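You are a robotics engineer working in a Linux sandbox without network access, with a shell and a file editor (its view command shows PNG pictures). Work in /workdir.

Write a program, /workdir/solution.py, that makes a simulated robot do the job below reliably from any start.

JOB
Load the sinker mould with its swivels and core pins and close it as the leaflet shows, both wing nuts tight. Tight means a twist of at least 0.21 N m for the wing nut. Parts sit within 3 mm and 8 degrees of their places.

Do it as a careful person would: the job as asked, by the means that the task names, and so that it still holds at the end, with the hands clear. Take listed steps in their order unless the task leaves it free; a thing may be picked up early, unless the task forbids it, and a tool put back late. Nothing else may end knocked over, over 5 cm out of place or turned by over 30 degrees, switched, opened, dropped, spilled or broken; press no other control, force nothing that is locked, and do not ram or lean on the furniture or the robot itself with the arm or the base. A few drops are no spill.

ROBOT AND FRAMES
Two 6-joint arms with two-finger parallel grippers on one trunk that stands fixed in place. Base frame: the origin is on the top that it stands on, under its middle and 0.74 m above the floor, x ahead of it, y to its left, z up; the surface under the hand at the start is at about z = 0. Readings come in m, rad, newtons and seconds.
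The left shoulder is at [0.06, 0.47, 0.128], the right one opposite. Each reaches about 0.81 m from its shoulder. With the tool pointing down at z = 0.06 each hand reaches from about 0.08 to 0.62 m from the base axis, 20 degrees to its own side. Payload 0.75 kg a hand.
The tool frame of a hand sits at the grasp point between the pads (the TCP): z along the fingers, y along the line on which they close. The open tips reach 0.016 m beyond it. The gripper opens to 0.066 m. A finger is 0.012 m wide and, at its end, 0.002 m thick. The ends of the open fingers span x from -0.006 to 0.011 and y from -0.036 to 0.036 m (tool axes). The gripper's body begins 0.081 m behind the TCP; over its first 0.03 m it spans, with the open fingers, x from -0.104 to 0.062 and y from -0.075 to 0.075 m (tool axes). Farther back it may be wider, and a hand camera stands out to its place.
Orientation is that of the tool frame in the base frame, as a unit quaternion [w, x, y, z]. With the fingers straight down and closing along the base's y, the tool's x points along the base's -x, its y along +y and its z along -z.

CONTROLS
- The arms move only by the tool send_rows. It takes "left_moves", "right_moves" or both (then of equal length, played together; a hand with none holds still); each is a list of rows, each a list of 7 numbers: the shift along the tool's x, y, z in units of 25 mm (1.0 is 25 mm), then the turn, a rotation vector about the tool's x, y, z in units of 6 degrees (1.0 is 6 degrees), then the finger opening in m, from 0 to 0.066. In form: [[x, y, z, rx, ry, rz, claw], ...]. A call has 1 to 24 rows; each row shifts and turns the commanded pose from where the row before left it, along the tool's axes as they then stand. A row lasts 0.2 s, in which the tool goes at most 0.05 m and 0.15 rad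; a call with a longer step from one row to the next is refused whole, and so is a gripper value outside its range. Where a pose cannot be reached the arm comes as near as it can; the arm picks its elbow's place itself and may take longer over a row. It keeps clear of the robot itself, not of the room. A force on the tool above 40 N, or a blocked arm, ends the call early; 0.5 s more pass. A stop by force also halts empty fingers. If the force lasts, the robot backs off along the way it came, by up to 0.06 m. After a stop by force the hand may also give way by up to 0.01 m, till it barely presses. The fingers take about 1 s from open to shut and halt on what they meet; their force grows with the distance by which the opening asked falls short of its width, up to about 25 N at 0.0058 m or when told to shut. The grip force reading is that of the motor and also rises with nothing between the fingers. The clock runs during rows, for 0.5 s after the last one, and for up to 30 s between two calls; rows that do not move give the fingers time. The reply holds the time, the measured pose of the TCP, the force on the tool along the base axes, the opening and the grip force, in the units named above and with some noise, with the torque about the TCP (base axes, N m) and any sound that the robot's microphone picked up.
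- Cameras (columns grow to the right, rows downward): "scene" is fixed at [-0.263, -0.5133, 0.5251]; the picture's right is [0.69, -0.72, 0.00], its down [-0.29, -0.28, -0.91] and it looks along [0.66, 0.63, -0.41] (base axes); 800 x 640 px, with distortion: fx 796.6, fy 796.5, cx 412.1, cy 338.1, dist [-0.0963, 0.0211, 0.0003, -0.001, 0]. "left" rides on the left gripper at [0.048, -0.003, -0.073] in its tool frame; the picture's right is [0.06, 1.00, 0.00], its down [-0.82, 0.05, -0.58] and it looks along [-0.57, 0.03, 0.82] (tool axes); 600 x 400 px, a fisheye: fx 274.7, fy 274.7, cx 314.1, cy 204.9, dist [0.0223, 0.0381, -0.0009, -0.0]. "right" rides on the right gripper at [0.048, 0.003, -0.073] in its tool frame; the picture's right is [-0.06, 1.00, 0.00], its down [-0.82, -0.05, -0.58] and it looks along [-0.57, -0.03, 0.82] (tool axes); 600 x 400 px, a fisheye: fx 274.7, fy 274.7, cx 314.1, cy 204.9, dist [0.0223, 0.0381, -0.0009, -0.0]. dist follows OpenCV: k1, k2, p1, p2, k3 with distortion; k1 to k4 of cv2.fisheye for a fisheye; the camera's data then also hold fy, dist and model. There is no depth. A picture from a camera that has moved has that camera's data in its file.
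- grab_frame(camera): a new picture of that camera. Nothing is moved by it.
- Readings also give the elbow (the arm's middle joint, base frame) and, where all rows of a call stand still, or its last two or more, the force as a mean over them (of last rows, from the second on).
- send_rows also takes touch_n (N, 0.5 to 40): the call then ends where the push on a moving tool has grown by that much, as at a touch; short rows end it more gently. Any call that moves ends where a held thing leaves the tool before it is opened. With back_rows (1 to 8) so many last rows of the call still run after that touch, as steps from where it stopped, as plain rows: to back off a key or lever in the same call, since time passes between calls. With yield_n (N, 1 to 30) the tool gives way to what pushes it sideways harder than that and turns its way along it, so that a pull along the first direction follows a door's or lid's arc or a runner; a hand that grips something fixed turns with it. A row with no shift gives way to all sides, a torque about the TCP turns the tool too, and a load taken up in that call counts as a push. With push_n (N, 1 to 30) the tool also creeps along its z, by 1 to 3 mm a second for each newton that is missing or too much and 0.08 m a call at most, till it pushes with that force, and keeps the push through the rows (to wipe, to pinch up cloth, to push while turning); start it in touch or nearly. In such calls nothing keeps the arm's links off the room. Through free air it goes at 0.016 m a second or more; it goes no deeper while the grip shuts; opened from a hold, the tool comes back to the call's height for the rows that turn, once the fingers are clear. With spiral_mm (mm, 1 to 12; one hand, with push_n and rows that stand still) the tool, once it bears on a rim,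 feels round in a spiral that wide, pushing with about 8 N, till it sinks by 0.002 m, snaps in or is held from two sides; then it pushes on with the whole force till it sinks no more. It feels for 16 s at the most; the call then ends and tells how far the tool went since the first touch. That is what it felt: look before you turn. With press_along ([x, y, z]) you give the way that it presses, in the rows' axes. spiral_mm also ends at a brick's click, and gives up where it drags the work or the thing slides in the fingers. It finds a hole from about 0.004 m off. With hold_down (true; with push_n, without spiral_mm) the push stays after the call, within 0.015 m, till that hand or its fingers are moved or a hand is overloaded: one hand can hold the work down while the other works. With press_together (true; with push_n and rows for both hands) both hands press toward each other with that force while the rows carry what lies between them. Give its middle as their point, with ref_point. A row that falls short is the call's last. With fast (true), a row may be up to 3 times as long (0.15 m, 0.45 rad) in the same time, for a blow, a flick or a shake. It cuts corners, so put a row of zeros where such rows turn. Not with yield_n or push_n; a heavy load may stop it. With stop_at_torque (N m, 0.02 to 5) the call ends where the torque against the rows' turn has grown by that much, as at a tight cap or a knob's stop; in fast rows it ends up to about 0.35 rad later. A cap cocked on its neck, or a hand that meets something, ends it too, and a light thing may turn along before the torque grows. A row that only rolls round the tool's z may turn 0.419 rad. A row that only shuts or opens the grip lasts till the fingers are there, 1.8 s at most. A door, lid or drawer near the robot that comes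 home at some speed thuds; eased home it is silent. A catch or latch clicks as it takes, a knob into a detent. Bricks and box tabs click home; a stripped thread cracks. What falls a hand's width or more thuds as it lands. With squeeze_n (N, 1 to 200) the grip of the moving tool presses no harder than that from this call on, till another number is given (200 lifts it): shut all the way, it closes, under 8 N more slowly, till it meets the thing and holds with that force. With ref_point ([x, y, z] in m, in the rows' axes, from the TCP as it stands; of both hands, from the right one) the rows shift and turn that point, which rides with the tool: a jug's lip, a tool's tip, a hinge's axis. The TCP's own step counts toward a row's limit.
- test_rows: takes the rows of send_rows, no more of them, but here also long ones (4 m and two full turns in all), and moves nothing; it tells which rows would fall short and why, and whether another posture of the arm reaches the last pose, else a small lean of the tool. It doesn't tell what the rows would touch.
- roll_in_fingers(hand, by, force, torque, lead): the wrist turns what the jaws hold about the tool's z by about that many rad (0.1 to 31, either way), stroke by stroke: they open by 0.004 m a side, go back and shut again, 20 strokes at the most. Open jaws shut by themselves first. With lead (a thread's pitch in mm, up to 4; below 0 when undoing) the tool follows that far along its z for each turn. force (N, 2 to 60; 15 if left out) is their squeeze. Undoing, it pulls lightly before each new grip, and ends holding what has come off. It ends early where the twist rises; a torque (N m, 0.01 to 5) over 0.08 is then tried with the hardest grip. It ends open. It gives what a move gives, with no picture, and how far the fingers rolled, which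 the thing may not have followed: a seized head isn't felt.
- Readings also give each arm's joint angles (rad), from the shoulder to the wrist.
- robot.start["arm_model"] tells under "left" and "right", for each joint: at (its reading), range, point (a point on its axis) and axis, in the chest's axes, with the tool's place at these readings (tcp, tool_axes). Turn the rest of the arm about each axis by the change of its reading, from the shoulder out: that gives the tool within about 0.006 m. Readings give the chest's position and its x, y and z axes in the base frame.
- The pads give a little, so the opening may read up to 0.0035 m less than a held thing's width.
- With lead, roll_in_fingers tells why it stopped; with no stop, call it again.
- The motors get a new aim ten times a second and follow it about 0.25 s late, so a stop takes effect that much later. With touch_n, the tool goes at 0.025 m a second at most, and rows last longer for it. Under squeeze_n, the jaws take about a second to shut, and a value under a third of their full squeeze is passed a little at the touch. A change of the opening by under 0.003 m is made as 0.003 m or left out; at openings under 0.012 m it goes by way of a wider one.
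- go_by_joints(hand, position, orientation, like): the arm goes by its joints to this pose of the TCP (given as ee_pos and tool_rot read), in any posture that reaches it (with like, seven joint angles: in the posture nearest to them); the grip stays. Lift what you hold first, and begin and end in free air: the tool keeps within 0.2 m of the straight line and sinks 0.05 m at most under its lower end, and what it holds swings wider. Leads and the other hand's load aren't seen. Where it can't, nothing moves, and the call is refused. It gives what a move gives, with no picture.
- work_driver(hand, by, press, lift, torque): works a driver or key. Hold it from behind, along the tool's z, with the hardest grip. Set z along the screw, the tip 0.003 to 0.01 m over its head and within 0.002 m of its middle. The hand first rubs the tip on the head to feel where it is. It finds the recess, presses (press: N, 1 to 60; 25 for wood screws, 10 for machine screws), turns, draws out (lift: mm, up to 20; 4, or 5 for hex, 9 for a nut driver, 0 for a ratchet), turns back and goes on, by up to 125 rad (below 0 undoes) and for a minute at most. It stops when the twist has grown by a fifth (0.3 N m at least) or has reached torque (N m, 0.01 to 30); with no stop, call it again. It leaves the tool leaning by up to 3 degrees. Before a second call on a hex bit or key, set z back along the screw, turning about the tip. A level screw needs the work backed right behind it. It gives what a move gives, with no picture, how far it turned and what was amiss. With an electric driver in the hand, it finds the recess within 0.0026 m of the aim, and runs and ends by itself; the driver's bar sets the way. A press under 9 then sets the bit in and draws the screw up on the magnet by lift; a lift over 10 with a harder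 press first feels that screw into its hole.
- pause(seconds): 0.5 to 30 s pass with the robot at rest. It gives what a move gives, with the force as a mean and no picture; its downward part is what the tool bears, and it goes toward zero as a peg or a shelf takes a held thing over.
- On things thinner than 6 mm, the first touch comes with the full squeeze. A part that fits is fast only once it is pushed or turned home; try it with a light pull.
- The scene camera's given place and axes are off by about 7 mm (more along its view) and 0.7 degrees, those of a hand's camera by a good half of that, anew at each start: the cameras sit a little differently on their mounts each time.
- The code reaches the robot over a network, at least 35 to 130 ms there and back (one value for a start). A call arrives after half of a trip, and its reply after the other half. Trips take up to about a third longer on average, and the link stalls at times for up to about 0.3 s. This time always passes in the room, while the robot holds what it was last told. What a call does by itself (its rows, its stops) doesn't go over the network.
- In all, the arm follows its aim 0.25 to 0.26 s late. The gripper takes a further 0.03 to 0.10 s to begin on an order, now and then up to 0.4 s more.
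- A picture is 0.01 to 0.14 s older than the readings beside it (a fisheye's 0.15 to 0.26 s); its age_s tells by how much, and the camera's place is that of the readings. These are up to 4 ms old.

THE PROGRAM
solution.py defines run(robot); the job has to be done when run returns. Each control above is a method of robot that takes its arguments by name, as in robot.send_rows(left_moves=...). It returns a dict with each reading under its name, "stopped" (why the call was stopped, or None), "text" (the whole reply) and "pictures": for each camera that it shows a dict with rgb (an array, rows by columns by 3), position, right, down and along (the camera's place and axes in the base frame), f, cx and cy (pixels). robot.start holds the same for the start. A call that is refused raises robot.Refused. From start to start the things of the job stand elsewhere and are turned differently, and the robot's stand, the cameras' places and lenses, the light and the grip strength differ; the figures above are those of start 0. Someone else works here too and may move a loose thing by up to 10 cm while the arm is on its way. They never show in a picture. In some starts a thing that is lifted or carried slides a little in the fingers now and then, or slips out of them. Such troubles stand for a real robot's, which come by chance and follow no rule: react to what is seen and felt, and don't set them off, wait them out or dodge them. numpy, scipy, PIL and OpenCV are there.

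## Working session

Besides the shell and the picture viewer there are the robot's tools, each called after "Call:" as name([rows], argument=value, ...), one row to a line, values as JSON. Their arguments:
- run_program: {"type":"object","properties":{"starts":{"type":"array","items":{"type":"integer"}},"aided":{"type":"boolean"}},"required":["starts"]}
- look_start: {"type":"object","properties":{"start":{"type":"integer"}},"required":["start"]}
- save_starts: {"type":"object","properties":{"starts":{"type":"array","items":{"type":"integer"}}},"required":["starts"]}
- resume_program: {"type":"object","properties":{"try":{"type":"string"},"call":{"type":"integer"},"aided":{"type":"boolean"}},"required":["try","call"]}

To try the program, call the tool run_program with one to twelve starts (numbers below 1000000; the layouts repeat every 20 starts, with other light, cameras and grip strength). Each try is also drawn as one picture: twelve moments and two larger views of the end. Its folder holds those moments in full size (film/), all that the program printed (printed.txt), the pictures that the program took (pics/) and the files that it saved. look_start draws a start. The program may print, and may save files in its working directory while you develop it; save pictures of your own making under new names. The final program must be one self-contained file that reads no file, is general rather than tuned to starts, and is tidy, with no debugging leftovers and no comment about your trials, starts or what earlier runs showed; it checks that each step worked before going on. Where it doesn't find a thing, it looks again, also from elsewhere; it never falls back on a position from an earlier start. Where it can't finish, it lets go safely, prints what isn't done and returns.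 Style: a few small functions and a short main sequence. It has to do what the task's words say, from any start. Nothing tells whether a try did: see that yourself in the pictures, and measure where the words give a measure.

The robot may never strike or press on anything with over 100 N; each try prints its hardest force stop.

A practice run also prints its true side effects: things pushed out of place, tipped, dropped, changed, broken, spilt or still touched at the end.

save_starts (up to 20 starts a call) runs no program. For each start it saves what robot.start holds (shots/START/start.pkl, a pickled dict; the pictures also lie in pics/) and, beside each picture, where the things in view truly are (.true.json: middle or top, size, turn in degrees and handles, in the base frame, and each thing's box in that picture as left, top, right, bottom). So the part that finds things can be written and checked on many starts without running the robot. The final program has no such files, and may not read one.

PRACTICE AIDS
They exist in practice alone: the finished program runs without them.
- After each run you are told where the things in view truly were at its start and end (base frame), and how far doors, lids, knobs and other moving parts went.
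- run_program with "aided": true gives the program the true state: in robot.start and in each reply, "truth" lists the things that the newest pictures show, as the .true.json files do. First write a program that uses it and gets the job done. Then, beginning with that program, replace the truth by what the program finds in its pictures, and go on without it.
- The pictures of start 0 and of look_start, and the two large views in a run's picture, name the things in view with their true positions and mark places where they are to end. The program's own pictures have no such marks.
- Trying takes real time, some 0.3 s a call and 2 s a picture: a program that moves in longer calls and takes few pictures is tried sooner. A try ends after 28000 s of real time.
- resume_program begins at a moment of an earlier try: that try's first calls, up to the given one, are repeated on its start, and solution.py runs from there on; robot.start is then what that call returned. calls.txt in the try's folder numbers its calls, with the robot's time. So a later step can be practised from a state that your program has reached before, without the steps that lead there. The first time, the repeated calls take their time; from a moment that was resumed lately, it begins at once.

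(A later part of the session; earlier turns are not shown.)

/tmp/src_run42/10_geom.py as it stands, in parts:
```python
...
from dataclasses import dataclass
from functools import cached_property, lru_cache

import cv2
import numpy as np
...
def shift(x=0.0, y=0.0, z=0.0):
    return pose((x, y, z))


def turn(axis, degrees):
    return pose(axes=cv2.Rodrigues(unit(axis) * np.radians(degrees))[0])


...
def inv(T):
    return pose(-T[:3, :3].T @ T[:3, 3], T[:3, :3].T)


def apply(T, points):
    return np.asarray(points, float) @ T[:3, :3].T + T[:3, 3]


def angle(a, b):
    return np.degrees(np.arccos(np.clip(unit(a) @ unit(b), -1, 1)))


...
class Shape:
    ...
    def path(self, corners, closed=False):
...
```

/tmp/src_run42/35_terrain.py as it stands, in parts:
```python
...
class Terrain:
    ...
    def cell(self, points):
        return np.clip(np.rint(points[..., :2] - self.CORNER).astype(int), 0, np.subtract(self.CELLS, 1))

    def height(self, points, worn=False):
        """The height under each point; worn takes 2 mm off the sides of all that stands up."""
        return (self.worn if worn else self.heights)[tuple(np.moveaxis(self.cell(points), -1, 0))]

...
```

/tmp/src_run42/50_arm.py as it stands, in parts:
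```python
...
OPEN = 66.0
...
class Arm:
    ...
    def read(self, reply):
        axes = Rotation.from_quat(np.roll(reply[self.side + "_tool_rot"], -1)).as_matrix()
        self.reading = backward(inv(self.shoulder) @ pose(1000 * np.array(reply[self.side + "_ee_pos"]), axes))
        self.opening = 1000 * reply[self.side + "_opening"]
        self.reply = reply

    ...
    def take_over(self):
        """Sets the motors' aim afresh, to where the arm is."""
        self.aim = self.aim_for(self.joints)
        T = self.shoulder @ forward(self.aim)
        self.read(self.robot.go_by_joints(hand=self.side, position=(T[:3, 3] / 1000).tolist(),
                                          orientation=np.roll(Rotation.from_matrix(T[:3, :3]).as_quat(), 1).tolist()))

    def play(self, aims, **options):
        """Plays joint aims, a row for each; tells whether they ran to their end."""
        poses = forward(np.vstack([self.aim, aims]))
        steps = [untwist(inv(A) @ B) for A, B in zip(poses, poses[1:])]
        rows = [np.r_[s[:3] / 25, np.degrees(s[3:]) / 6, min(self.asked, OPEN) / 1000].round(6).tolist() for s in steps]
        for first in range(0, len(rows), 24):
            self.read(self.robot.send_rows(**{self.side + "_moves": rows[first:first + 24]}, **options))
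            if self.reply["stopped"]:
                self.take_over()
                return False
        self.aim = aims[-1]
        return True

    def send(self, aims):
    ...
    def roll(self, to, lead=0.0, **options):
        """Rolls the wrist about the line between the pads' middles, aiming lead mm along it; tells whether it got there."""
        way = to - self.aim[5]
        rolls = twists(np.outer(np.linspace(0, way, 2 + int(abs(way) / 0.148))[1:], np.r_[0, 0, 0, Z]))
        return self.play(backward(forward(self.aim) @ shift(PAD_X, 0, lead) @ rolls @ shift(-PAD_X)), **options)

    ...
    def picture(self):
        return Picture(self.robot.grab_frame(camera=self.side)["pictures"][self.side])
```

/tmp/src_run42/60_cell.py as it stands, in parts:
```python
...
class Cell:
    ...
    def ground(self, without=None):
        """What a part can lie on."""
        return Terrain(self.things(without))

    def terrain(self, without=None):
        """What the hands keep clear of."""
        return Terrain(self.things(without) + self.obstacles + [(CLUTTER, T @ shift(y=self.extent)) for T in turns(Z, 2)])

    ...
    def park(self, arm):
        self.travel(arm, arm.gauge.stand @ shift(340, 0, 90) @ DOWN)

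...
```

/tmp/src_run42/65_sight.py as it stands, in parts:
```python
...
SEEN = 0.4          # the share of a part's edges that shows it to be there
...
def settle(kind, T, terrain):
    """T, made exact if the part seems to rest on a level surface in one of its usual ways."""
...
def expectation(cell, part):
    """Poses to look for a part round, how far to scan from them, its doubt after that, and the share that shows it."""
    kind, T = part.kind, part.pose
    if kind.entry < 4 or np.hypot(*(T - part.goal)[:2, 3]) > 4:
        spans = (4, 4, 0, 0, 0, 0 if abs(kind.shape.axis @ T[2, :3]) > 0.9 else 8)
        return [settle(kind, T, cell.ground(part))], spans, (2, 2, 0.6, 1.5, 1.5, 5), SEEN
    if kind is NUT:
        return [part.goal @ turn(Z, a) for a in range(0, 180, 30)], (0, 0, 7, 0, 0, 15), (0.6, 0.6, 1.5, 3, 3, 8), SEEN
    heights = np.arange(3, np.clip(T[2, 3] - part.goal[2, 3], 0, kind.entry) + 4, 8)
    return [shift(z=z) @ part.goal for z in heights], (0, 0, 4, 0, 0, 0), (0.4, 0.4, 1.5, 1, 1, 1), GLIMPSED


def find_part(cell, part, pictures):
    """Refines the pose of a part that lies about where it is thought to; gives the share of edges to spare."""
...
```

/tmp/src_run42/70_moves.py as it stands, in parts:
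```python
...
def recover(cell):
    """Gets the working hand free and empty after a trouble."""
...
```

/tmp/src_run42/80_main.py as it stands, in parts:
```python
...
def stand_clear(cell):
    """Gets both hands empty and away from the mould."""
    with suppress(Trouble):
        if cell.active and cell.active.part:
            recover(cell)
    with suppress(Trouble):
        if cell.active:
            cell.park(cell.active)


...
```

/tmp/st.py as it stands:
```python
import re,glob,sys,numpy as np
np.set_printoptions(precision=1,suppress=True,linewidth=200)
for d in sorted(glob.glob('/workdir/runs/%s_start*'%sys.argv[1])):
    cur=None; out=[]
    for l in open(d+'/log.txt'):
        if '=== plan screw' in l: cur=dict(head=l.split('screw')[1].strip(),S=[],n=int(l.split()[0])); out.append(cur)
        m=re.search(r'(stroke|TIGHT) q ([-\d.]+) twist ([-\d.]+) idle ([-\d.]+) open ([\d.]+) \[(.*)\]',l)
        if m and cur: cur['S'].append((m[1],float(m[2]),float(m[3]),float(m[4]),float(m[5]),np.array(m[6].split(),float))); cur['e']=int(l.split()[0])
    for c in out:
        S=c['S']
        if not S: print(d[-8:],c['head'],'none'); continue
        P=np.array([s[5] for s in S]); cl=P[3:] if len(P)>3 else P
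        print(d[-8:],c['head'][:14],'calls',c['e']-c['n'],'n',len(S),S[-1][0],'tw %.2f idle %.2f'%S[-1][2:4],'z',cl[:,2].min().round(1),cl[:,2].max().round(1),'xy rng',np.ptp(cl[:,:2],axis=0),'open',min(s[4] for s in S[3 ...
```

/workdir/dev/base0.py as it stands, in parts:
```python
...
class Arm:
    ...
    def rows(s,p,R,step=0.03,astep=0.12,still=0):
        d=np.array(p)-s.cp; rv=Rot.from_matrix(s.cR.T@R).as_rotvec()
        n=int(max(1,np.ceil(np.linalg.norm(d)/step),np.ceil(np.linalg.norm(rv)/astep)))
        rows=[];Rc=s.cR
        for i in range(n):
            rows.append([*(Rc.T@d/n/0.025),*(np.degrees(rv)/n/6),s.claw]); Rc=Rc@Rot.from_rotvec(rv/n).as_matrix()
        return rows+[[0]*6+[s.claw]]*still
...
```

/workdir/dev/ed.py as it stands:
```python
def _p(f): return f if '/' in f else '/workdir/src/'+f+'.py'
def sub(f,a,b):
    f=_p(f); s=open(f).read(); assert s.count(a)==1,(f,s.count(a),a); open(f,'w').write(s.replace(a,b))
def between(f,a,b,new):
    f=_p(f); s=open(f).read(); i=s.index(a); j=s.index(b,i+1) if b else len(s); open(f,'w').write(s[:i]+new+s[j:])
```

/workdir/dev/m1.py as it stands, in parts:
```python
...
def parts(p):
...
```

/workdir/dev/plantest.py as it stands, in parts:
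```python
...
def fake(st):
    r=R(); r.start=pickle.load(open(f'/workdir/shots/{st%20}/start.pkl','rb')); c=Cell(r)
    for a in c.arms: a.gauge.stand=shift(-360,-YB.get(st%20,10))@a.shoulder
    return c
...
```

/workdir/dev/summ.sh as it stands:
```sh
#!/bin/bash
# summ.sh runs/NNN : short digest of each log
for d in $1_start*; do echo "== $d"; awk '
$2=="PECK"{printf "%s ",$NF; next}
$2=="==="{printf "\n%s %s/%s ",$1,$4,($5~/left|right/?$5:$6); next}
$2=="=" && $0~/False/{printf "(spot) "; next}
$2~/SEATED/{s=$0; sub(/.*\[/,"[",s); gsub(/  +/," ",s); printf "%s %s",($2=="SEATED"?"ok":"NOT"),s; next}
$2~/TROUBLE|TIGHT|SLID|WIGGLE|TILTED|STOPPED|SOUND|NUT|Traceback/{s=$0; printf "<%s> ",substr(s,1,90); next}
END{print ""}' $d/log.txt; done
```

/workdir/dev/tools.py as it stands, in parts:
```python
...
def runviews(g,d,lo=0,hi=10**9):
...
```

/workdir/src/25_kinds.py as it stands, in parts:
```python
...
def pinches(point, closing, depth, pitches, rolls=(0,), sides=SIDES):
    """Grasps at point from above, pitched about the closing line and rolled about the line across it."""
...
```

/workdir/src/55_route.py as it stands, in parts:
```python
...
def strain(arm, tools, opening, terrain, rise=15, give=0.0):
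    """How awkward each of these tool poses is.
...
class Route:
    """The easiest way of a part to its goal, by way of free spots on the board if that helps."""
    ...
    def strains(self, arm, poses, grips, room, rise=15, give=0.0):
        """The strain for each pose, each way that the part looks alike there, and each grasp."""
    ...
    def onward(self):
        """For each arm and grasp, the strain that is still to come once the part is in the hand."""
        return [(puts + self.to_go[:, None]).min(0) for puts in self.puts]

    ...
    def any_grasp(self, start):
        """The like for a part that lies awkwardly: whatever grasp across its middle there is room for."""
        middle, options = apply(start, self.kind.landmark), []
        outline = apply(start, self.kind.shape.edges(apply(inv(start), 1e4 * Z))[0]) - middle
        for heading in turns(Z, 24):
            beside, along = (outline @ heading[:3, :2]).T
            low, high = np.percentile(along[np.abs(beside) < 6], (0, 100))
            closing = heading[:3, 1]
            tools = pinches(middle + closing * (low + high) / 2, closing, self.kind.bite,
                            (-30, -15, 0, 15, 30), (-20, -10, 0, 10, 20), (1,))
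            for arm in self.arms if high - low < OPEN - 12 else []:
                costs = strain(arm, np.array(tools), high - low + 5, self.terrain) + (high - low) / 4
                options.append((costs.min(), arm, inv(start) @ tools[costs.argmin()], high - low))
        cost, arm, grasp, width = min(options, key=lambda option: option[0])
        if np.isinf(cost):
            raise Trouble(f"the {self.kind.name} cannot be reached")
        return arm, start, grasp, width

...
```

```bash
cd /workdir && for d in runs/04[012]_start*; do echo -n "$d: "; awk '/=== plan sprue/{f=1;n=0; printf "| %s q5 %s: ",$6,$NF} f&&/refit/{n++; if(n<=5) printf "%s/%s ",$(NF-1),$NF; if(n>=5) f=0}' $d/log.txt; echo; done | cut -c1-200
```

```text
runs/040_start140: | right q5 ]: 0.4/0.1 0.5/0.3 170.5/-0.7 170.6/-0.6 170.6/-0.6 | left q5 0.4]: 0.2/-0.2 1.6/-1.6 0.5/0.2 0.3/0.0 | left q5 0.5]: 0.2/-0.0 0.7/-0.7 169.8/-0.2 169.9/-0.6 169.9/-0.8 
runs/040_start146: | right q5 1.7]: 4.3/4.3 4.0/4.0 156.8/1.7 156.8/2.0 156.8/1.9 
runs/040_start147: | right q5 1.7]: 4.2/4.2 4.7/4.7 160.2/3.2 5.4/-5.4 2.3/2.3 | right q5 1.6]: 2.8/2.8 3.4/3.4 160.2/2.0 160.0/3.0 159.9/3.1 
runs/040_start148: | right q5 1.7]: 1.0/-0.9 1.5/-1.5 159.6/-0.6 159.7/-0.6 159.7/-0.6 
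runs/040_start150: | right q5 1.7]: 2.8/2.8 1.9/1.9 160.0/2.8 159.9/3.0 159.9/3.1 
runs/040_start153: | right q5 -1.1]: 1.3/1.3 1.2/1.2 169.8/1.5 169.7/1.9 169.7/1.9 
runs/041_start157: | right q5 ]: 1.3/1.3 1.3/1.2 169.8/1.0 169.8/1.0 169.8/1.0 
runs/041_start158: | right q5 ]: 0.4/-0.1 0.6/0.6 170.2/-2.7 170.0/-3.3 170.0/-3.3 | left q5 0.4]: 0.4/-0.4 2.1/-2.1 169.3/-2.2 169.1/-2.6 169.1/-2.6 
runs/041_start160: | right q5 ]: 1.3/-1.2 0.7/-0.6 170.3/-2.1 170.2/-2.5 170.1/-2.5 | left q5 0.4]: 1.2/-1.2 2.1/-2.0 169.5/-1.2 169.4/-2.1 169.4/-2.2 
runs/041_start165: | right q5 1.8]: 4.2/4.2 4.2/4.2 156.6/1.6 156.5/1.8 156.5/1.6 
runs/041_start170: | right q5 1.7]: 4.1/4.0 4.0/4.0 1.2/-1.1 | right q5 1.6]: 0.5/-0.5 0.3/-0.3 160.3/0.2 160.3/0.2 160.3/0.3 
runs/041_start173: | right q5 -1.1]: 1.9/1.9 1.1/1.1 169.4/1.8 164.7/1.0 164.8/0.8 
runs/042_start177: | right q5 ]: 1.1/1.0 1.0/0.9 169.8/1.2 169.8/1.3 169.9/1.2 
runs/042_start180: | right q5 ]: 0.8/-0.7 0.5/-0.5 170.1/-1.7 169.1/-1.8 169.2/-1.7 | left q5 0.4]: 1.1/-1.0 1.0/-1.0 170.2/-1.3 165.3/-0.8 165.3/-0.7 
runs/042_start181: | right q5 1.7]: 3.5/3.5 3.3/3.3 157.8/2.3 157.6/3.0 157.5/3.1 
runs/042_start191: | right q5 1.7]: 3.1/3.1 2.5/2.5 156.0/0.9 156.0/0.9 156.0/0.8 
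runs/042_start193: | right q5 -1.1]: 0.8/0.6 0.6/0.4 169.1/0.8 169.1/1.1 169.1/1.2 
runs/042_start194: | right q5 1.7]: 0.0/-0.0 0.4/-0.4 160.3/0.4 160.3/0.6 160.3/0.6 
```

```bash
cd /workdir && python3 - <<'E'
import sys; sys.path.insert(0,'dev')
from ed import *
sub('src/65_sight.py',"""        return [settle(kind, T, cell.ground(part))], spans, (2, 2, 0.6, 1.5, 1.5, 5), SEEN""",
"""        tilt = 0.1 if kind.weight and angle(T[:3, 2], Z) < 1.5 else 1.5
        return [settle(kind, T, cell.ground(part))], spans, (2, 2, 0.6, tilt, tilt, 5), SEEN""")
E
cat > /tmp/pl.py <<'E'
import sys; sys.path.insert(0,'/workdir/dev')
import plantest,re
from plantest import *
g=vars(plantest)
for d in sorted(glob.glob('/workdir/runs/04[012]_start*')):
    L=open(d+'/log.txt').read().split('\n')
    i=[k for k,l in enumerate(L) if '=== plan sprue' in l][0]
    ns=[int(l.split()[0]) for l in L[i:i+14] if ' look ' in l][:2]
    V={v['n']:v for v in runviews(g,d)}
    c=fake(1)
    for p,T in zip(c.parts,V[ns[0]]['poses']): p.pose=T
    p=c.parts[9]; P=[picture(g,V[n]) for n in ns]
    a=find_part(c,p,P[:1]); b=find_part(c,p,P)
    T=p.pose; ok=T[0,0]>0
    print(d[-8:],L[i][-6:],'%.2f %.2f'%(a+SEEN,b+SEEN),T[:3,3].round(2),'%.1f'%angle(T[:3,2],Z),'was',V[[n for n in sorted(V) if n>ns[1]][0]]['poses'][9][:3,3].round(2))
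E
python3 /tmp/pl.py
```

```text
start140  -1. ] 0.76 0.82 [  94.91 -254.73   26.23] 0.2 was [  94.84 -254.81   26.38]
start146   1.7] 0.75 0.90 [  95.39 -254.94   26.23] 0.0 was [  94.89 -254.95   26.22]
start147   1.7] 0.78 0.90 [  95.36 -254.96   26.24] 0.1 was [  94.78 -254.97   26.25]
start148 9 1.7] 0.85 0.89 [  95.12 -255.02   26.21] 0.1 was [  95.32 -255.03   26.41]
start150 9 1.7] 0.66 0.86 [  95.3  -254.95   26.12] 0.1 was [  95.07 -254.96   26.12]
start153  -1.1] 0.67 0.82 [  94.92 -254.63   25.9 ] 0.1 was [  95.04 -254.62   26.04]
start157  -1. ] 0.71 0.86 [  95.02 -254.65   25.8 ] 0.1 was [  95.15 -254.64   25.86]
start158  -1. ] 0.74 0.81 [  95.02 -254.91   26.02] 0.1 was [  94.92 -254.99   26.16]
start160  -1. ] 0.77 0.84 [  94.81 -254.92   26.41] 0.1 was [  94.87 -254.95   26.48]
start165 9 1.8] 0.77 0.90 [  95.4  -254.97   26.18] 0.1 was [  94.88 -254.98   26.23]Traceback (most recent call last):
  File "/tmp/pl.py", line 15, in <module>
    print(d[-8:],L[i][-6:],'%.2f %.2f'%(a+SEEN,b+SEEN),T[:3,3].round(2),'%.1f'%angle(T[:3,2],Z),'was',V[[n for n in sorted(V) if n>ns[1]][0]]['poses'][9][:3,3].round(2))
                                                                                                      ~~~~~~~~~~~~~~~~~~~~~~~~~~~~~~~~~~~~~~~~~~~~~~~~~~~^^^^^^
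TypeError: 'NoneType' object is not subscriptable
```

```bash
cd /workdir && python3 - <<'E'
import sys; sys.path.insert(0,'dev')
from ed import *
sub('src/50_arm.py',"""        self.read(self.robot.go_by_joints(hand=self.side, position=(T[:3, 3] / 1000).tolist(),
                                          orientation=np.roll(Rotation.from_matrix(T[:3, :3]).as_quat(), 1).tolist()))
""","""        position, orientation = T[:3, 3] / 1000, np.roll(Rotation.from_matrix(T[:3, :3]).as_quat(), 1)
        with suppress(self.robot.Refused):
            self.read(self.robot.go_by_joints(hand=self.side, position=position.tolist(), orientation=orientation.tolist()))
""")
sub('src/50_arm.py',"""            self.read(self.robot.send_rows(**{self.side + "_moves": rows[first:first + 24]}, **options))
            if self.reply["stopped"]:
""","""            try:
                self.read(self.robot.send_rows(**{self.side + "_moves": rows[first:first + 24]}, **options))
                stopped = self.reply["stopped"]
            except self.robot.Refused:
                stopped = True
            if stopped:
""")
sub('src/55_route.py',"""        cost, arm, grasp, width = min(options, key=lambda option: option[0])
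        if np.isinf(cost):
            raise Trouble""","""        cost, arm, grasp, width = min(options, key=lambda option: option[0], default=(np.inf,) * 4)
        if np.isinf(cost):
            raise Trouble""")
sub('src/80_main.py',"""    with suppress(Trouble):
        if cell.active and cell.active.part:
            recover(cell)
    with suppress(Trouble):
        if cell.active:
            cell.park(cell.active)
""","""    for _ in range(4 if cell.active else 0):
        with suppress(Trouble):
            if cell.active.part:
                recover(cell)
            cell.park(cell.active)
            return
""")
E
cat build.py; python3 build.py dbg full && python3 dev/smoke.py
```

```text
import sys,glob
parts=sorted(glob.glob('/workdir/src/*.py'))
out=''.join(open(p).read() for p in parts)
for a in sys.argv[1:]:
    out+='\n\n'+(a if '=' in a else open(f'/workdir/dev/{a}.py').read())
open('/workdir/solution.py','w').write(out)
compile(out,'solution.py','exec'); print(len(out.splitlines()),'lines')
1975 lines
undefined: set()
unknown attrs: set()
unused: {'load_state'}
```

Call:
run_program(starts=[195,196,199,190,198,185])

```text
start 195: the program ran to its end; ended at 1726 s after 1110 calls; force stops 0; side effects: none; picture: runs/043_start195/film.png
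truly, at the start (base frame, m): locating dowel middle [0.445, 0.34, 0.035], turned -90.0 degrees; locating dowel middle [0.445, 0.3, 0.035], turned -90.0 degrees; barrel swivel middle [0.275, 0.265, 0.03], turned -90.0 degrees; barrel swivel middle [0.275, 0.22, 0.03], turned -90.0 degrees; barrel swivel middle [0.275, 0.175, 0.03], turned -90.0 degrees; core pin middle [0.289, -0.155, 0.031], turned -90.0 degrees; core pin middle [0.289, -0.2, 0.031], turned -90.0 degrees; core pin middle [0.289, -0.245, 0.031], turned -90.0 degrees; upper mould half middle [0.37, 0.265, 0.047], turned -90.0 degrees; sprue plate middle [0.455, -0.245, 0.03], turned -90.0 degrees; spacer collar middle [0.488, -0.089, 0.023], turned -88.0 degrees; spacer collar middle [0.496, -0.207, 0.023], turned 110.0 degrees; wing nut middle [0.408, -0.273, 0.023], turned 132.0 degrees; wing nut middle [0.31, -0.316, 0.023], turned 62.0 degrees; lower mould half middle [0.393, 0.01, 0.049], turned -90.0 degrees; mould project board middle [0.36, 0.01, 0.017], turned -90.0 degrees
truly, at the end (base frame, m): locating dowel middle [0.428, 0.108, 0.038], turned -95.0 degrees; locating dowel middle [0.427, -0.088, 0.038], turned 168.0 degrees; barrel swivel middle [0.373, 0.081, 0.037], turned -90.0 degrees; barrel swivel middle [0.373, 0.052, 0.037], turned -91.0 degrees; barrel swivel middle [0.372, 0.025, 0.037], turned -91.0 degrees; core pin middle [0.396, -0.004, 0.036], turned -90.0 degrees; core pin middle [0.396, -0.032, 0.036], turned -90.0 degrees; core pin middle [0.396, -0.06, 0.036], turned -90.0 degrees; upper mould half middle [0.411, 0.01, 0.059], turned -90.0 degrees; sprue plate middle [0.402, 0.011, 0.056], turned -90.0 degrees; spacer collar middle [0.403, 0.109, 0.064], turned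 -92.0 degrees; spacer collar middle [0.402, -0.087, 0.064], turned 46.0 degrees; wing nut middle [0.403, 0.108, 0.077], turned -25.0 degrees; wing nut middle [0.402, -0.088, 0.077], turned 163.0 degrees; blue fishing t-shirt middle [0.405, -0.509, 0.035], its own corners (two of the hem, then the upper outer ends) [[0.41, -0.428, 0.002], [0.428, -0.504, 0.001], [0.307, -0.525, 0.001], [0.478, -0.448, 0.003]], the middle of its top edge [0.352, -0.601, 0.002], 17% lying open
The mould is loaded and closed, and both wing nuts are tight.
calls 1110 time 3066 cpu 156 MB 312

start 196: the program ran to its end; ended at 1752 s after 1102 calls; force stops 0; side effects: none; picture: runs/043_start196/film.png
truly, at the start (base frame, m): locating dowel middle [0.445, 0.34, 0.035], turned -90.0 degrees; locating dowel middle [0.445, 0.3, 0.035], turned -90.0 degrees; barrel swivel middle [0.275, 0.265, 0.03], turned -90.0 degrees; barrel swivel middle [0.275, 0.22, 0.03], turned -90.0 degrees; barrel swivel middle [0.275, 0.175, 0.03], turned -90.0 degrees; core pin middle [0.289, -0.155, 0.031], turned -90.0 degrees; core pin middle [0.289, -0.2, 0.031], turned -90.0 degrees; core pin middle [0.289, -0.245, 0.031], turned -90.0 degrees; upper mould half middle [0.37, 0.265, 0.047], turned -90.0 degrees; sprue plate middle [0.455, -0.245, 0.03], turned -90.0 degrees; spacer collar middle [0.469, -0.098, 0.023], turned 106.0 degrees; spacer collar middle [0.471, -0.025, 0.023], turned -26.0 degrees; wing nut middle [0.414, -0.343, 0.023], turned -60.0 degrees; wing nut middle [0.498, -0.331, 0.023], turned -66.0 degrees; lower mould half middle [0.393, 0.01, 0.049], turned -90.0 degrees; mould project board middle [0.36, 0.01, 0.017], turned -90.0 degrees
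truly, at the end (base frame, m): locating dowel middle [0.428, 0.108, 0.038], turned -77.0 degrees; locating dowel middle [0.426, -0.088, 0.038], turned 136.0 degrees; barrel swivel middle [0.373, 0.08, 0.037], turned -91.0 degrees; barrel swivel middle [0.373, 0.052, 0.037], turned -91.0 degrees; barrel swivel middle [0.372, 0.024, 0.037], turned -91.0 degrees; core pin middle [0.396, -0.004, 0.036], turned -91.0 degrees; core pin middle [0.396, -0.032, 0.036], turned -91.0 degrees; core pin middle [0.396, -0.06, 0.036], turned -91.0 degrees; upper mould half middle [0.41, 0.01, 0.059], turned -91.0 degrees; sprue plate middle [0.402, 0.009, 0.056], turned -91.0 degrees; spacer collar middle [0.404, 0.109, 0.064], turned -118.0 degrees; spacer collar middle [0.401, -0.088, 0.064], turned -133.0 degrees; wing nut middle [0.404, 0.108, 0.077], turned -24.0 degrees; wing nut middle [0.401, -0.088, 0.077], turned 158.0 degrees; blue fishing t-shirt middle [0.405, -0.509, 0.035], its own corners (two of the hem, then the upper outer ends) [[0.41, -0.428, 0.002], [0.428, -0.504, 0.001], [0.307, -0.525, 0.001], [0.478, -0.448, 0.003]], the middle of its top edge [0.352, -0.601, 0.002], 17% lying open
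The mould is loaded and closed, and both wing nuts are tight.
calls 1102 time 3061 cpu 156 MB 320

start 199: the program ran to its end; ended at 719 s after 530 calls; force stops 0; side effects: none; picture: runs/043_start199/film.png
truly, at the start (base frame, m): locating dowel middle [0.445, 0.34, 0.035], turned -90.0 degrees; locating dowel middle [0.445, 0.3, 0.035], turned -90.0 degrees; barrel swivel middle [0.275, 0.265, 0.03], turned -90.0 degrees; barrel swivel middle [0.275, 0.22, 0.03], turned -90.0 degrees; barrel swivel middle [0.275, 0.175, 0.03], turned -90.0 degrees; core pin middle [0.289, -0.155, 0.031], turned -90.0 degrees; core pin middle [0.289, -0.2, 0.031], turned -90.0 degrees; core pin middle [0.289, -0.245, 0.031], turned -90.0 degrees; upper mould half middle [0.37, 0.265, 0.047], turned -90.0 degrees; sprue plate middle [0.455, -0.245, 0.03], turned -90.0 degrees; spacer collar middle [0.461, -0.037, 0.023], turned -85.0 degrees; spacer collar middle [0.492, -0.176, 0.023], turned -153.0 degrees; wing nut middle [0.305, -0.322, 0.023], turned 83.0 degrees; wing nut middle [0.526, -0.278, 0.006], turned 127.0 degrees; lower mould half middle [0.393, 0.01, 0.049], turned -90.0 degrees; mould project board middle [0.36, 0.01, 0.017], turned -90.0 degrees
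truly, at the end (base frame, m): locating dowel middle [0.427, 0.107, 0.038], turned -58.0 degrees; barrel swivel middle [0.372, 0.079, 0.037], turned -90.0 degrees; barrel swivel middle [0.371, 0.051, 0.037], turned -90.0 degrees; barrel swivel middle [0.371, 0.023, 0.037], turned -90.0 degrees; core pin middle [0.396, -0.005, 0.036], turned -90.0 degrees; core pin middle [0.397, -0.033, 0.036], turned -90.0 degrees; core pin middle [0.396, -0.06, 0.036], turned -90.0 degrees; upper mould half middle [0.41, 0.009, 0.059], turned -90.0 degrees; sprue plate middle [0.401, 0.01, 0.056], turned -90.0 degrees; spacer collar middle [0.461, -0.037, 0.023], turned -85.0 degrees; spacer collar middle [0.492, -0.176, 0.023], turned -153.0 degrees; wing nut middle [0.305, -0.322, 0.023], turned 83.0 degrees; wing nut middle [0.526, -0.278, 0.006], turned 127.0 degrees; lower mould half middle [0.393, 0.01, 0.049], turned -90.0 degrees; mould project board middle [0.36, 0.01, 0.017], turned -90.0 degrees; mould leaflet middle [0.624, 0.002, 0.133], turned -90.0 degrees
e Trouble(f"the {self.kind.name} cannot be reached")
          ~~~~~~~^^^^^^^^^^^^^^^^^^^^^^^^^^^^^^^^^^^^^^^^^^^
  File "solution.py", line 1953, in _tinit
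    if _TROUBLES[0]<0: raise SystemError('trouble limit')
                       ^^^^^^^^^^^^^^^^^^^^^^^^^^^^^^^^^^
SystemError: trouble limit

calls 530 time 929 cpu 117 MB 308

start 190: the program ran to its end; ended at 1863 s after 1231 calls; force stops 0; side effects: none; picture: runs/043_start190/film.png
truly, at the start (base frame, m): locating dowel middle [0.445, 0.34, 0.035], turned -90.0 degrees; locating dowel middle [0.445, 0.3, 0.035], turned -90.0 degrees; barrel swivel middle [0.275, 0.265, 0.03], turned -90.0 degrees; barrel swivel middle [0.275, 0.22, 0.03], turned -90.0 degrees; barrel swivel middle [0.275, 0.175, 0.03], turned -90.0 degrees; core pin middle [0.289, -0.155, 0.031], turned -90.0 degrees; core pin middle [0.289, -0.2, 0.031], turned -90.0 degrees; core pin middle [0.289, -0.245, 0.031], turned -90.0 degrees; upper mould half middle [0.37, 0.265, 0.047], turned -90.0 degrees; sprue plate middle [0.455, -0.245, 0.03], turned -90.0 degrees; spacer collar middle [0.495, 0.011, 0.023], turned 146.0 degrees; spacer collar middle [0.489, -0.129, 0.023], turned 90.0 degrees; wing nut middle [0.334, -0.29, 0.023], turned -99.0 degrees; wing nut middle [0.268, -0.422, 0.006], turned -78.0 degrees; lower mould half middle [0.393, 0.01, 0.049], turned -90.0 degrees; mould project board middle [0.36, 0.01, 0.017], turned -90.0 degrees
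truly, at the end (base frame, m): locating dowel middle [0.428, 0.108, 0.038], turned -60.0 degrees; locating dowel middle [0.428, -0.088, 0.038], turned 146.0 degrees; barrel swivel middle [0.372, 0.08, 0.037], turned -90.0 degrees; barrel swivel middle [0.373, 0.052, 0.037], turned -90.0 degrees; barrel swivel middle [0.372, 0.024, 0.037], turned -91.0 degrees; core pin middle [0.396, -0.004, 0.036], turned -90.0 degrees; core pin middle [0.396, -0.032, 0.036], turned -90.0 degrees; core pin middle [0.397, -0.06, 0.036], turned -90.0 degrees; upper mould half middle [0.411, 0.01, 0.059], turned -90.0 degrees; sprue plate middle [0.403, 0.011, 0.056], turned -90.0 degrees; spacer collar middle [0.403, -0.088, 0.064], turned 9.0 degrees; spacer collar middle [0.403, 0.108, 0.064], turned 52.0 degrees; wing nut middle [0.402, -0.088, 0.077], turned 147.0 degrees; wing nut middle [0.403, 0.108, 0.077], turned -21.0 degrees; blue fishing t-shirt middle [0.405, -0.509, 0.035], its own corners (two of the hem, then the upper outer ends) [[0.41, -0.428, 0.002], [0.428, -0.504, 0.001], [0.307, -0.525, 0.001], [0.478, -0.448, 0.003]], the middle of its top edge [0.352, -0.601, 0.002], 17% lying open
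The mould is loaded and closed, and both wing nuts are tight.
calls 1231 time 3173 cpu 181 MB 316

start 198: the program ran to its end; ended at 1737 s after 1053 calls; force stops 0; side effects: none; picture: runs/043_start198/film.png
truly, at the start (base frame, m): locating dowel middle [0.445, 0.44, 0.035], turned -90.0 degrees; locating dowel middle [0.445, 0.4, 0.035], turned -90.0 degrees; barrel swivel middle [0.275, 0.365, 0.03], turned -90.0 degrees; barrel swivel middle [0.275, 0.32, 0.03], turned -90.0 degrees; barrel swivel middle [0.275, 0.275, 0.03], turned -90.0 degrees; core pin middle [0.289, -0.055, 0.031], turned -90.0 degrees; core pin middle [0.289, -0.1, 0.031], turned -90.0 degrees; core pin middle [0.289, -0.145, 0.031], turned -90.0 degrees; upper mould half middle [0.37, 0.365, 0.047], turned -90.0 degrees; sprue plate middle [0.455, -0.145, 0.03], turned -90.0 degrees; spacer collar middle [0.316, 0.098, 0.023], turned 50.0 degrees; spacer collar middle [0.469, 0.01, 0.023], turned -101.0 degrees; wing nut middle [0.55, -0.174, 0.009], turned 80.0 degrees; wing nut middle [0.344, -0.213, 0.023], turned 111.0 degrees; lower mould half middle [0.393, 0.11, 0.049], turned -90.0 degrees; mould project board middle [0.36, 0.11, 0.017], turned -90.0 degrees
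truly, at the end (base frame, m): locating dowel middle [0.428, 0.208, 0.038], turned -79.0 degrees; locating dowel middle [0.426, 0.012, 0.038], turned -83.0 degrees; barrel swivel middle [0.373, 0.18, 0.037], turned -91.0 degrees; barrel swivel middle [0.373, 0.152, 0.037], turned -90.0 degrees; barrel swivel middle [0.373, 0.124, 0.037], turned -90.0 degrees; core pin middle [0.397, 0.096, 0.036], turned -90.0 degrees; core pin middle [0.396, 0.068, 0.036], turned -90.0 degrees; core pin middle [0.396, 0.04, 0.036], turned -90.0 degrees; upper mould half middle [0.41, 0.11, 0.059], turned -90.0 degrees; sprue plate middle [0.402, 0.11, 0.056], turned -90.0 degrees; spacer collar middle [0.402, 0.011, 0.064], turned 144.0 degrees; spacer collar middle [0.403, 0.207, 0.064], turned -117.0 degrees; wing nut middle [0.403, 0.208, 0.077], turned 153.0 degrees; wing nut middle [0.402, 0.012, 0.077], turned -25.0 degrees; blue fishing t-shirt middle [0.405, -0.409, 0.035], its own corners (two of the hem, then the upper outer ends) [[0.41, -0.328, 0.002], [0.428, -0.404, 0.001], [0.307, -0.425, 0.001], [0.478, -0.348, 0.003]], the middle of its top edge [0.352, -0.501, 0.002], 17% lying open; lower mould half middle [0.393, 0.11, 0.049], turned -90.0 degrees
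The mould is loaded and closed, and both wing nuts are tight.
calls 1053 time 3053 cpu 156 MB 343

start 185: the program ran to its end; ended at 1593 s after 1036 calls; force stops 0; side effects: none; picture: runs/043_start185/film.png
truly, at the start (base frame, m): locating dowel middle [0.445, 0.39, 0.035], turned -90.0 degrees; locating dowel middle [0.445, 0.35, 0.035], turned -90.0 degrees; barrel swivel middle [0.275, 0.315, 0.03], turned -90.0 degrees; barrel swivel middle [0.275, 0.27, 0.03], turned -90.0 degrees; barrel swivel middle [0.275, 0.225, 0.03], turned -90.0 degrees; core pin middle [0.289, -0.105, 0.031], turned -90.0 degrees; core pin middle [0.289, -0.15, 0.031], turned -90.0 degrees; core pin middle [0.289, -0.195, 0.031], turned -90.0 degrees; upper mould half middle [0.37, 0.315, 0.047], turned -90.0 degrees; sprue plate middle [0.455, -0.195, 0.03], turned -90.0 degrees; spacer collar middle [0.31, 0.044, 0.023], turned -162.0 degrees; spacer collar middle [0.486, 0.045, 0.023], turned -134.0 degrees; wing nut middle [0.359, -0.22, 0.023], turned 142.0 degrees; wing nut middle [0.385, -0.275, 0.027], turned -90.0 degrees; lower mould half middle [0.393, 0.06, 0.049], turned -90.0 degrees; mould project board middle [0.36, 0.06, 0.017], turned -90.0 degrees
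truly, at the end (base frame, m): locating dowel middle [0.428, 0.159, 0.038], turned -101.0 degrees; locating dowel middle [0.427, -0.037, 0.038], turned 147.0 degrees; barrel swivel middle [0.373, 0.13, 0.037], turned -90.0 degrees; barrel swivel middle [0.373, 0.103, 0.037], turned -90.0 degrees; barrel swivel middle [0.372, 0.075, 0.037], turned -90.0 degrees; core pin middle [0.396, 0.047, 0.036], turned -90.0 degrees; core pin middle [0.397, 0.019, 0.036], turned -90.0 degrees; core pin middle [0.397, -0.009, 0.036], turned -90.0 degrees; upper mould half middle [0.41, 0.06, 0.059], turned -90.0 degrees; sprue plate middle [0.403, 0.062, 0.056], turned -90.0 degrees; spacer collar middle [0.403, 0.159, 0.064], turned 174.0 degrees; spacer collar middle [0.403, -0.036, 0.064], turned 13.0 degrees; wing nut middle [0.403, 0.159, 0.077], turned -19.0 degrees; wing nut middle [0.403, -0.037, 0.077], turned -20.0 degrees; blue fishing t-shirt middle [0.405, -0.459, 0.035], its own corners (two of the hem, then the upper outer ends) [[0.41, -0.378, 0.002], [0.428, -0.454, 0.001], [0.307, -0.475, 0.001], [0.478, -0.398, 0.003]], the middle of its top edge [0.353, -0.551, 0.002], 17% lying open; lower mould half middle [0.394, 0.061, 0.049], turned -90.0 degrees
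The mould is loaded and closed, and both wing nuts are tight.
calls 1036 time 3011 cpu 151 MB 334
```

```bash
cd /workdir; tail -n 40 runs/043_start199/log.txt | grep -vE "^ +(File|\^|~)" | cut -c1-160 | head -24; ls runs/043_start199/s*.pkl | tail -2; python3 /tmp/st.py 043; bash dev/summ.sh runs/043 | sed -E 's/< *[0-9]+ SLID\? [12]> //g; s/ok \[[^]]*\] [0-9.]+ deg/ok/g; s/< *[0-9]+ STOPPED send_rows stopped in row [0-9]+ \([a-z ]+\): the torque[^>]*> < *[0-9]+ +TIGHT[^>]*>/T/' | cut -c1-200 | awk 'length>0' | grep -vE "^[0-9]+ [a-z]+/[a-z]+ (\(spot\) )?(-?[0-9.]+|T) (ok)*$"
```

```text
 523     grip (73.69999999999999,) -> 65.7 force 0.0
 524     glide z 315.2 miss [-1.32 -3.24 -3.77] rot [-0.1 -0.4 -0.2] push -7.0 
 524 TROUBLE the collar cannot be reached
 525     grip (73.69999999999999,) -> 65.7 force 0.0
 526     glide z 341.6 miss [ -7.69 -11.53 -14.19] rot [-0.1 -0.3 -0.1] push -4.2 
 526 TROUBLE the collar cannot be reached
 527     grip (73.69999999999999,) -> 65.7 force 0.1
 528     glide z 358.2 miss [ -8.82 -10.66 -13.84] rot [ 0.2 -0.3  0. ] push -0.1 
 528 TROUBLE the collar cannot be reached
 529     grip (73.69999999999999,) -> 65.7 force 0.0
 530     glide z 374.8 miss [ -8.16 -10.36 -14.55] rot [ 0.1 -0.4  0.1] push -0.1 
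 530 TROUBLE the collar cannot be reached
 530 Traceback (most recent call last):
    try: f(Counted(robot))
    fit(cell, part)
    r=f(*a,**k); after(r,*a,**k); return r
    carry(cell, part)
    arm, part.pose, grasp, width = route.first_grasp(part.pose)
    r=f(*a,**k); after(r,*a,**k); return r
    return self.any_grasp(start)
    raise Trouble(f"the {self.kind.name} cannot be reached")
    if _TROUBLES[0]<0: raise SystemError('trouble limit')
SystemError: trouble limit

runs/043_start199/s0453.pkl
runs/043_start199/s0510.pkl
start185 left tilt 0 q  calls 105 n 13 TIGHT tw 0.46 idle 0.09 z 74.7 77.4 xy rng [2.5 1.7] open 11.2 11.8
start185 right tilt 8 q calls 148 n 12 TIGHT tw 0.50 idle 0.10 z 75.5 78.2 xy rng [2.2 1.5] open 11.5 12.0
start190 left tilt 0 q  calls 106 n 13 TIGHT tw 0.48 idle 0.08 z 74.9 77.2 xy rng [3.8 1.3] open 11.8 12.5
start190 right tilt 0 q calls 110 n 12 TIGHT tw 0.65 idle 0.09 z 75.5 77.2 xy rng [1.4 1.8] open 12.0 12.7
start195 left tilt 0 q  calls 70 n 9 stroke tw 0.13 idle 0.09 z 75.9 78.5 xy rng [2.  0.9] open 11.8 12.5
start195 left tilt 0 q  calls 71 n 4 TIGHT tw 0.50 idle 0.09 z 78.2 78.2 xy rng [0. 0.] open 11.5 11.5
start195 right tilt 0 q calls 125 n 12 TIGHT tw 0.46 idle 0.10 z 74.4 78.5 xy rng [2.3 1.6] open 11.4 11.8
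start196 left tilt 0 q  calls 54 n 6 stroke tw 0.11 idle 0.09 z 76.3 78.4 xy rng [0.9 0.3] open 12.4 12.4
start196 left tilt 0 q  calls 63 n 7 TIGHT tw 0.49 idle 0.09 z 74.7 76.0 xy rng [0.5 0.3] open 12.0 12.0
start196 right tilt 0 q calls 105 n 12 TIGHT tw 0.52 idle 0.10 z 74.0 78.7 xy rng [2.8 2.8] open 11.2 12.4
start198 left tilt 0 q  calls 93 n 13 TIGHT tw 0.48 idle 0.11 z 75.0 78.6 xy rng [3.3 2.2] open 11.2 12.4
start198 left tilt 12 q calls 112 n 13 TIGHT tw 0.55 idle 0.11 z 75.0 80.3 xy rng [1.1 1.1] open 10.8 12.4
== runs/043_start185
227 swivel/left 1.8! 0.5 ok
451 upper/left < 496 WIGGLE> 0.8 ok
== runs/043_start190
97 dowel/right 12.4! 0.9 ok
422 core/right 2.1! -1.5 ok
558 upper/left < 599 WIGGLE> 0.9 ok
1114 screw/right <1151 STOPPED send_rows stopped in row 1 (right hand): the held thing left the tool; the co> T 
== runs/043_start195
400 upper/left 42.1! < 461 WIGGLE> 0.2 ok
746 screw/left < 820 TROUBLE the fingers are off a wing nut's hub> < 825 TROUBLE a wing nut does not run down its stud> ok
== runs/043_start196
257 swivel/left 2.3! 0.5 ok
434 upper/left 42.4! 1.0 ok
503 sprue/right 28.8! < 576 WIGGLE> < 585 WIGGLE> 1.2 ok
783 screw/left < 841 TROUBLE the fingers are off a wing nut's hub> < 846 TROUBLE a wing nut does not run down its stud> ok
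== runs/043_start198
116 dowel/left < 153 WIGGLE> < 163 WIGGLE> 2.4 ok
430 upper/left 42.6! 1.2 ok
527 sprue/left < 574 WIGGLE> 0.8 ok
934 screw/left < 981 STOPPED send_rows stopped in row 2 (left hand): the held thing left the tool; the com> T 
== runs/043_start199
304 core/right -0.5 NOT [-3.61 -0.32 -0.5 ] 0.6 deg
453 sprue/right 0.9 ok< 510 TROUBLE the collar cannot be reached> < 512 TROUBLE the collar cannot be reached> < 514 TROUBLE the collar cannot be reached> < 516 TROUBLE the collar cannot be reached> < 
```

```bash
cd /workdir && cat > /tmp/map.py <<'E'
import sys; sys.path.insert(0,'/workdir/dev')
import plantest
from plantest import *
def closed(st):
    c=fake(st); c.leaflet=[shift(y=-8)]
    for q in c.parts[:10]: q.pose=q.goal
    return c
def cellmap(st,i,mk,xs,ys):
    c=closed(st); p=c.parts[i]; p.pose=mk(0,300); r=Route(c.arms,p,c.terrain(p)); on=r.onward()
    print('start',st,p.kind.name,'y',ys[0],'..',ys[-1])
    for x in xs:
        s=''
        for y in ys:
            T=mk(x,y)
            if r.terrain.height(apply(T,p.kind.shape.skin)).max()>19: s+=' '; continue
            cost=min((r.strains(a,T[None],p.kind.grips,7,give=0.8)[0]+o).min() for a,o in zip(c.arms,on))
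            if np.isfinite(cost): s+='.'; continue
            try: r.any_grasp(T); s+='a'
            except Trouble: s+='#'
        print('%4d %s'%(x,s))
if __name__=='__main__':
  for st in map(int,sys.argv[1:]):
    cellmap(st,10,lambda x,y:shift(x,y,22.5),[88,92,96,101,106,112,120,135],list(range(-140,141,10)))
E
time python3 /tmp/map.py 1 0 13
```

```text
start 1 collar y -140 .. 140
  88 .......####       ##.........
  92 .........##       #..........
  96 .........###     ###.........
 101 ..........####.##............
 106 ............##.#.............
 112 .............................
 120 .............................
 135 .............................
start 0 collar y -140 .. 140
  88 ....#######       #..........
  92 ....###...#       ...........
  96 .........#.#     ............
 101 .............................
 106 .............................
 112 .............................
 120 .............................
 135 .............................
start 13 collar y -140 .. 140
  88 ..........#       #######....
  92 ...........       #######....
  96 ............     ###...#.....
 101 .......................#.....
 106 .............................
 112 .............................
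 120 .............................
 135 .............................
real	0m21.537s
user	0m21.309s
sys	0m0.356s
```

```bash
cd /workdir && for s in "195 820" "196 841"; do set -- $s; echo "-- $s"; grep -B45 -m1 -E "^ *$2 TROUBLE" runs/043_start$1/log.txt | grep -E "stroke|grip \((0|16)|TROUBLE|creep q -" | cut -c1-110 | tail -14; sed -n "/^ *$2 TROUBLE/,/plan screw/p" runs/043_start$1/log.txt | grep -E "refit|plan" | tail -3| cut -c1-150; done
```

```text
-- 195 820
 801     grip (0,) -> 11.8 force 31.2
 802   stroke q 1.89 twist 0.14 idle 0.09 open 11.8 [43.01 98.7  76.03]
 804     creep q -1.25 -0.13 aim -1.27 open 59.8 [38.65 93.19 82.03]
 807     grip (0,) -> 11.8 force 30.7
 808   stroke q 1.88 twist 0.11 idle 0.09 open 11.8 [44.53 98.92 77.78]
 810     creep q -1.26 -0.05 aim -1.27 open 60.0 [41.52 97.29 78.4 ]
 811     grip (0,) -> 11.8 force 31.8
 812   stroke q 1.88 twist 0.11 idle 0.09 open 11.8 [43.99 98.85 77.46]
 814     creep q -1.25 -0.09 aim -1.27 open 59.8 [41.87 97.17 76.63]
 815     grip (0,) -> 11.8 force 31.0
 816   stroke q 1.88 twist 0.13 idle 0.09 open 11.8 [44.14 98.68 76.05]
 818     creep q -1.25 -0.11 aim -1.27 open 60.5 [41.79 95.47 77.72]
 820     grip (0,) -> 14.6 force 31.0
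 820 TROUBLE the fingers are off a wing nut's hub
 825   refit 0.37 d [0.54 -0.17 -0.10 | -1.9 -2.1 3.3] at [42.54 97.83 71.9 ] tilt 2.9 -2.5
 825   refit 0.35 d [0.44 0.08 0.00 | -0.0 -1.8 1.4] at [42.44 98.08 72.  ] tilt 1.8 -1.6
 827 === plan screw left tilt 0 q [-0.8  0.5 -0.3  0.   1.3 -2.2]
-- 196 841
 820     grip (16.0,) -> 16.0 force 0.1
 822   stroke q 1.88 twist 0.13 idle 0.09 open 15.2 [42.4  97.79 77.72]
 825     creep q -1.88 -0.12 aim -1.89 open 59.6 [43.18 97.68 77.66]
 826     grip (0,) -> 12.4 force 33.6
 828   stroke q 1.87 twist 0.14 idle 0.09 open 12.4 [42.43 98.06 76.83]
 830     creep q -1.26 -0.10 aim -1.27 open 59.6 [42.45 95.42 83.92]
 832     grip (0,) -> 12.4 force 33.1
 833   stroke q 1.88 twist 0.17 idle 0.09 open 12.4 [42.41 98.02 76.3 ]
 835     creep q -1.26 -0.06 aim -1.27 open 60.0 [42.85 96.86 79.03]
 836     grip (0,) -> 12.4 force 33.5
 837   stroke q 1.88 twist 0.11 idle 0.09 open 12.4 [43.26 98.33 78.44]
 839     creep q -1.26 -0.09 aim -1.27 open 60.0 [44.4  95.99 79.63]
 841     grip (0,) -> 14.4 force 32.8
 841 TROUBLE the fingers are off a wing nut's hub
 846   refit 0.37 d [0.39 0.18 -0.83 | -0.0 -0.6 -1.2] at [42.39 98.18 72.17] tilt 0.6 -0.3
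 846   refit 0.44 d [0.40 0.08 -0.84 | -0.9 -0.6 -1.4] at [42.4  98.08 72.16] tilt 1.1 -0.9
 848 === plan screw left tilt 0 q [-0.8  0.5 -0.3 -0.   1.3 -1.8]
```

```bash
cd /workdir && python3 - <<'E'
import sys; sys.path.insert(0,'dev')
from ed import *
sub('src/55_route.py','''        """The like for a part that lies awkwardly: whatever grasp across its middle there is room for."""
        middle, options = apply(start, self.kind.landmark), []
''','''        """The like for a part that lies awkwardly: whatever grasp across its middle there is room for, to lay it out."""
        middle, options, self.to_go[0] = apply(start, self.kind.landmark), [], np.inf
''')
sub('src/55_route.py','''            tools = pinches(middle + closing * (low + high) / 2, closing, self.kind.bite,
                            (-30, -15, 0, 15, 30), (-20, -10, 0, 10, 20), (1,))
            for arm in self.arms if high - low < OPEN - 12 else []:
                costs = strain(arm, np.array(tools), high - low + 5, self.terrain) + (high - low) / 4
                options.append((costs.min(), arm, inv(start) @ tools[costs.argmin()], high - low))
''','''            tools = np.array(pinches(middle + closing * (low + high) / 2, closing, self.kind.bite,
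                                     range(-32, 33, 8), range(-24, 25, 6), (1,)))
            for arm, short in product(self.arms, (0, 1.5, 3)) if high - low < OPEN - 12 else []:
                costs = strain(arm, tools @ shift(z=-short), high - low + 5, self.terrain) + (high - low) / 4 + short
                options.append((costs.min(), arm, inv(start) @ tools[costs.argmin()] @ shift(z=-short), high - low))
''')
sub('src/10_geom.py',"from functools import cached_property, lru_cache\n","from functools import cached_property, lru_cache\nfrom itertools import product\n")
E
time python3 /tmp/map.py 1 0 13
```

```text
start 1 collar y -140 .. 140
  88 .......aaaa       aa.........
  92 .........aa       a..........
  96 .........aaa     aaa.........
 101 ..........aaaa.aa............
 106 ............aa.a.............
 112 .............................
 120 .............................
 135 .............................
start 0 collar y -140 .. 140
  88 ....aaaaaaa       a..........
  92 ....aaa...a       ...........
  96 .........a.a     ............
 101 .............................
 106 .............................
 112 .............................
 120 .............................
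 135 .............................
start 13 collar y -140 .. 140
  88 ..........a       ###aaaa....
  92 ...........       aaaaaaa....
  96 ............     aaa...a.....
 101 .......................a.....
 106 .............................
 112 .............................
 120 .............................
 135 .............................
real	0m47.365s
user	0m47.126s
sys	0m0.295s
```

```bash
cd /workdir && cat > /tmp/mc.py <<'E'
import sys; sys.path.insert(0,'/tmp')
from map import *
rng=np.random.default_rng(int(sys.argv[1]))
for st in (1,0,13):
    c=closed(st); G=c.ground()
    for i,box in ((10,((-160,165),(-370,200))),(12,((-200,200),(-440,-130))),(12,((-160,60),(-200,200)))):
        p=c.parts[i]; p.pose=shift(0,300,25); r=Route(c.arms,p,c.terrain(p)); on=r.onward(); n=0; A=0; bad=[]
        while n<60:
            x,y=rng.uniform(*box[0]),rng.uniform(*box[1]); rest=p.kind.rests[rng.integers(1 if i==10 else 4)]
            T=shift(x,y,0)@turn(Z,rng.uniform(0,360))@rest; sk=apply(T,p.kind.shape.skin)
            h=G.height(sk)
            if np.ptp(h)>0.5 or h.max()>19: continue
            ii,jj=r.terrain.cell(sk).T
            if r.terrain.grown[3,ii,jj].max()>h.max()+4.6: continue
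            T=shift(z=h.max())@T; n+=1; r.to_go[0]=0
            cost=min((r.strains(a,T[None],p.kind.grips,7,give=0.8)[0]+o).min() for a,o in zip(c.arms,on))
            if np.isfinite(cost): continue
            try: r.any_grasp(T); A+=1
            except Trouble: bad.append((round(x),round(y),round(h.max())))
        p.pose=None
        print(st,p.kind.name,box,'any',A,'bad',bad,flush=True)
E
timeout 500 python3 /tmp/mc.py 0
```

```text
1 collar ((-160, 165), (-370, 200)) any 0 bad []
1 wing nut ((-200, 200), (-440, -130)) any 3 bad []
1 wing nut ((-160, 60), (-200, 200)) any 0 bad []
0 collar ((-160, 165), (-370, 200)) any 0 bad []
0 wing nut ((-200, 200), (-440, -130)) any 1 bad []
0 wing nut ((-160, 60), (-200, 200)) any 0 bad []
13 collar ((-160, 165), (-370, 200)) any 0 bad []
13 wing nut ((-200, 200), (-440, -130)) any 2 bad []
13 wing nut ((-160, 60), (-200, 200)) any 0 bad []
```

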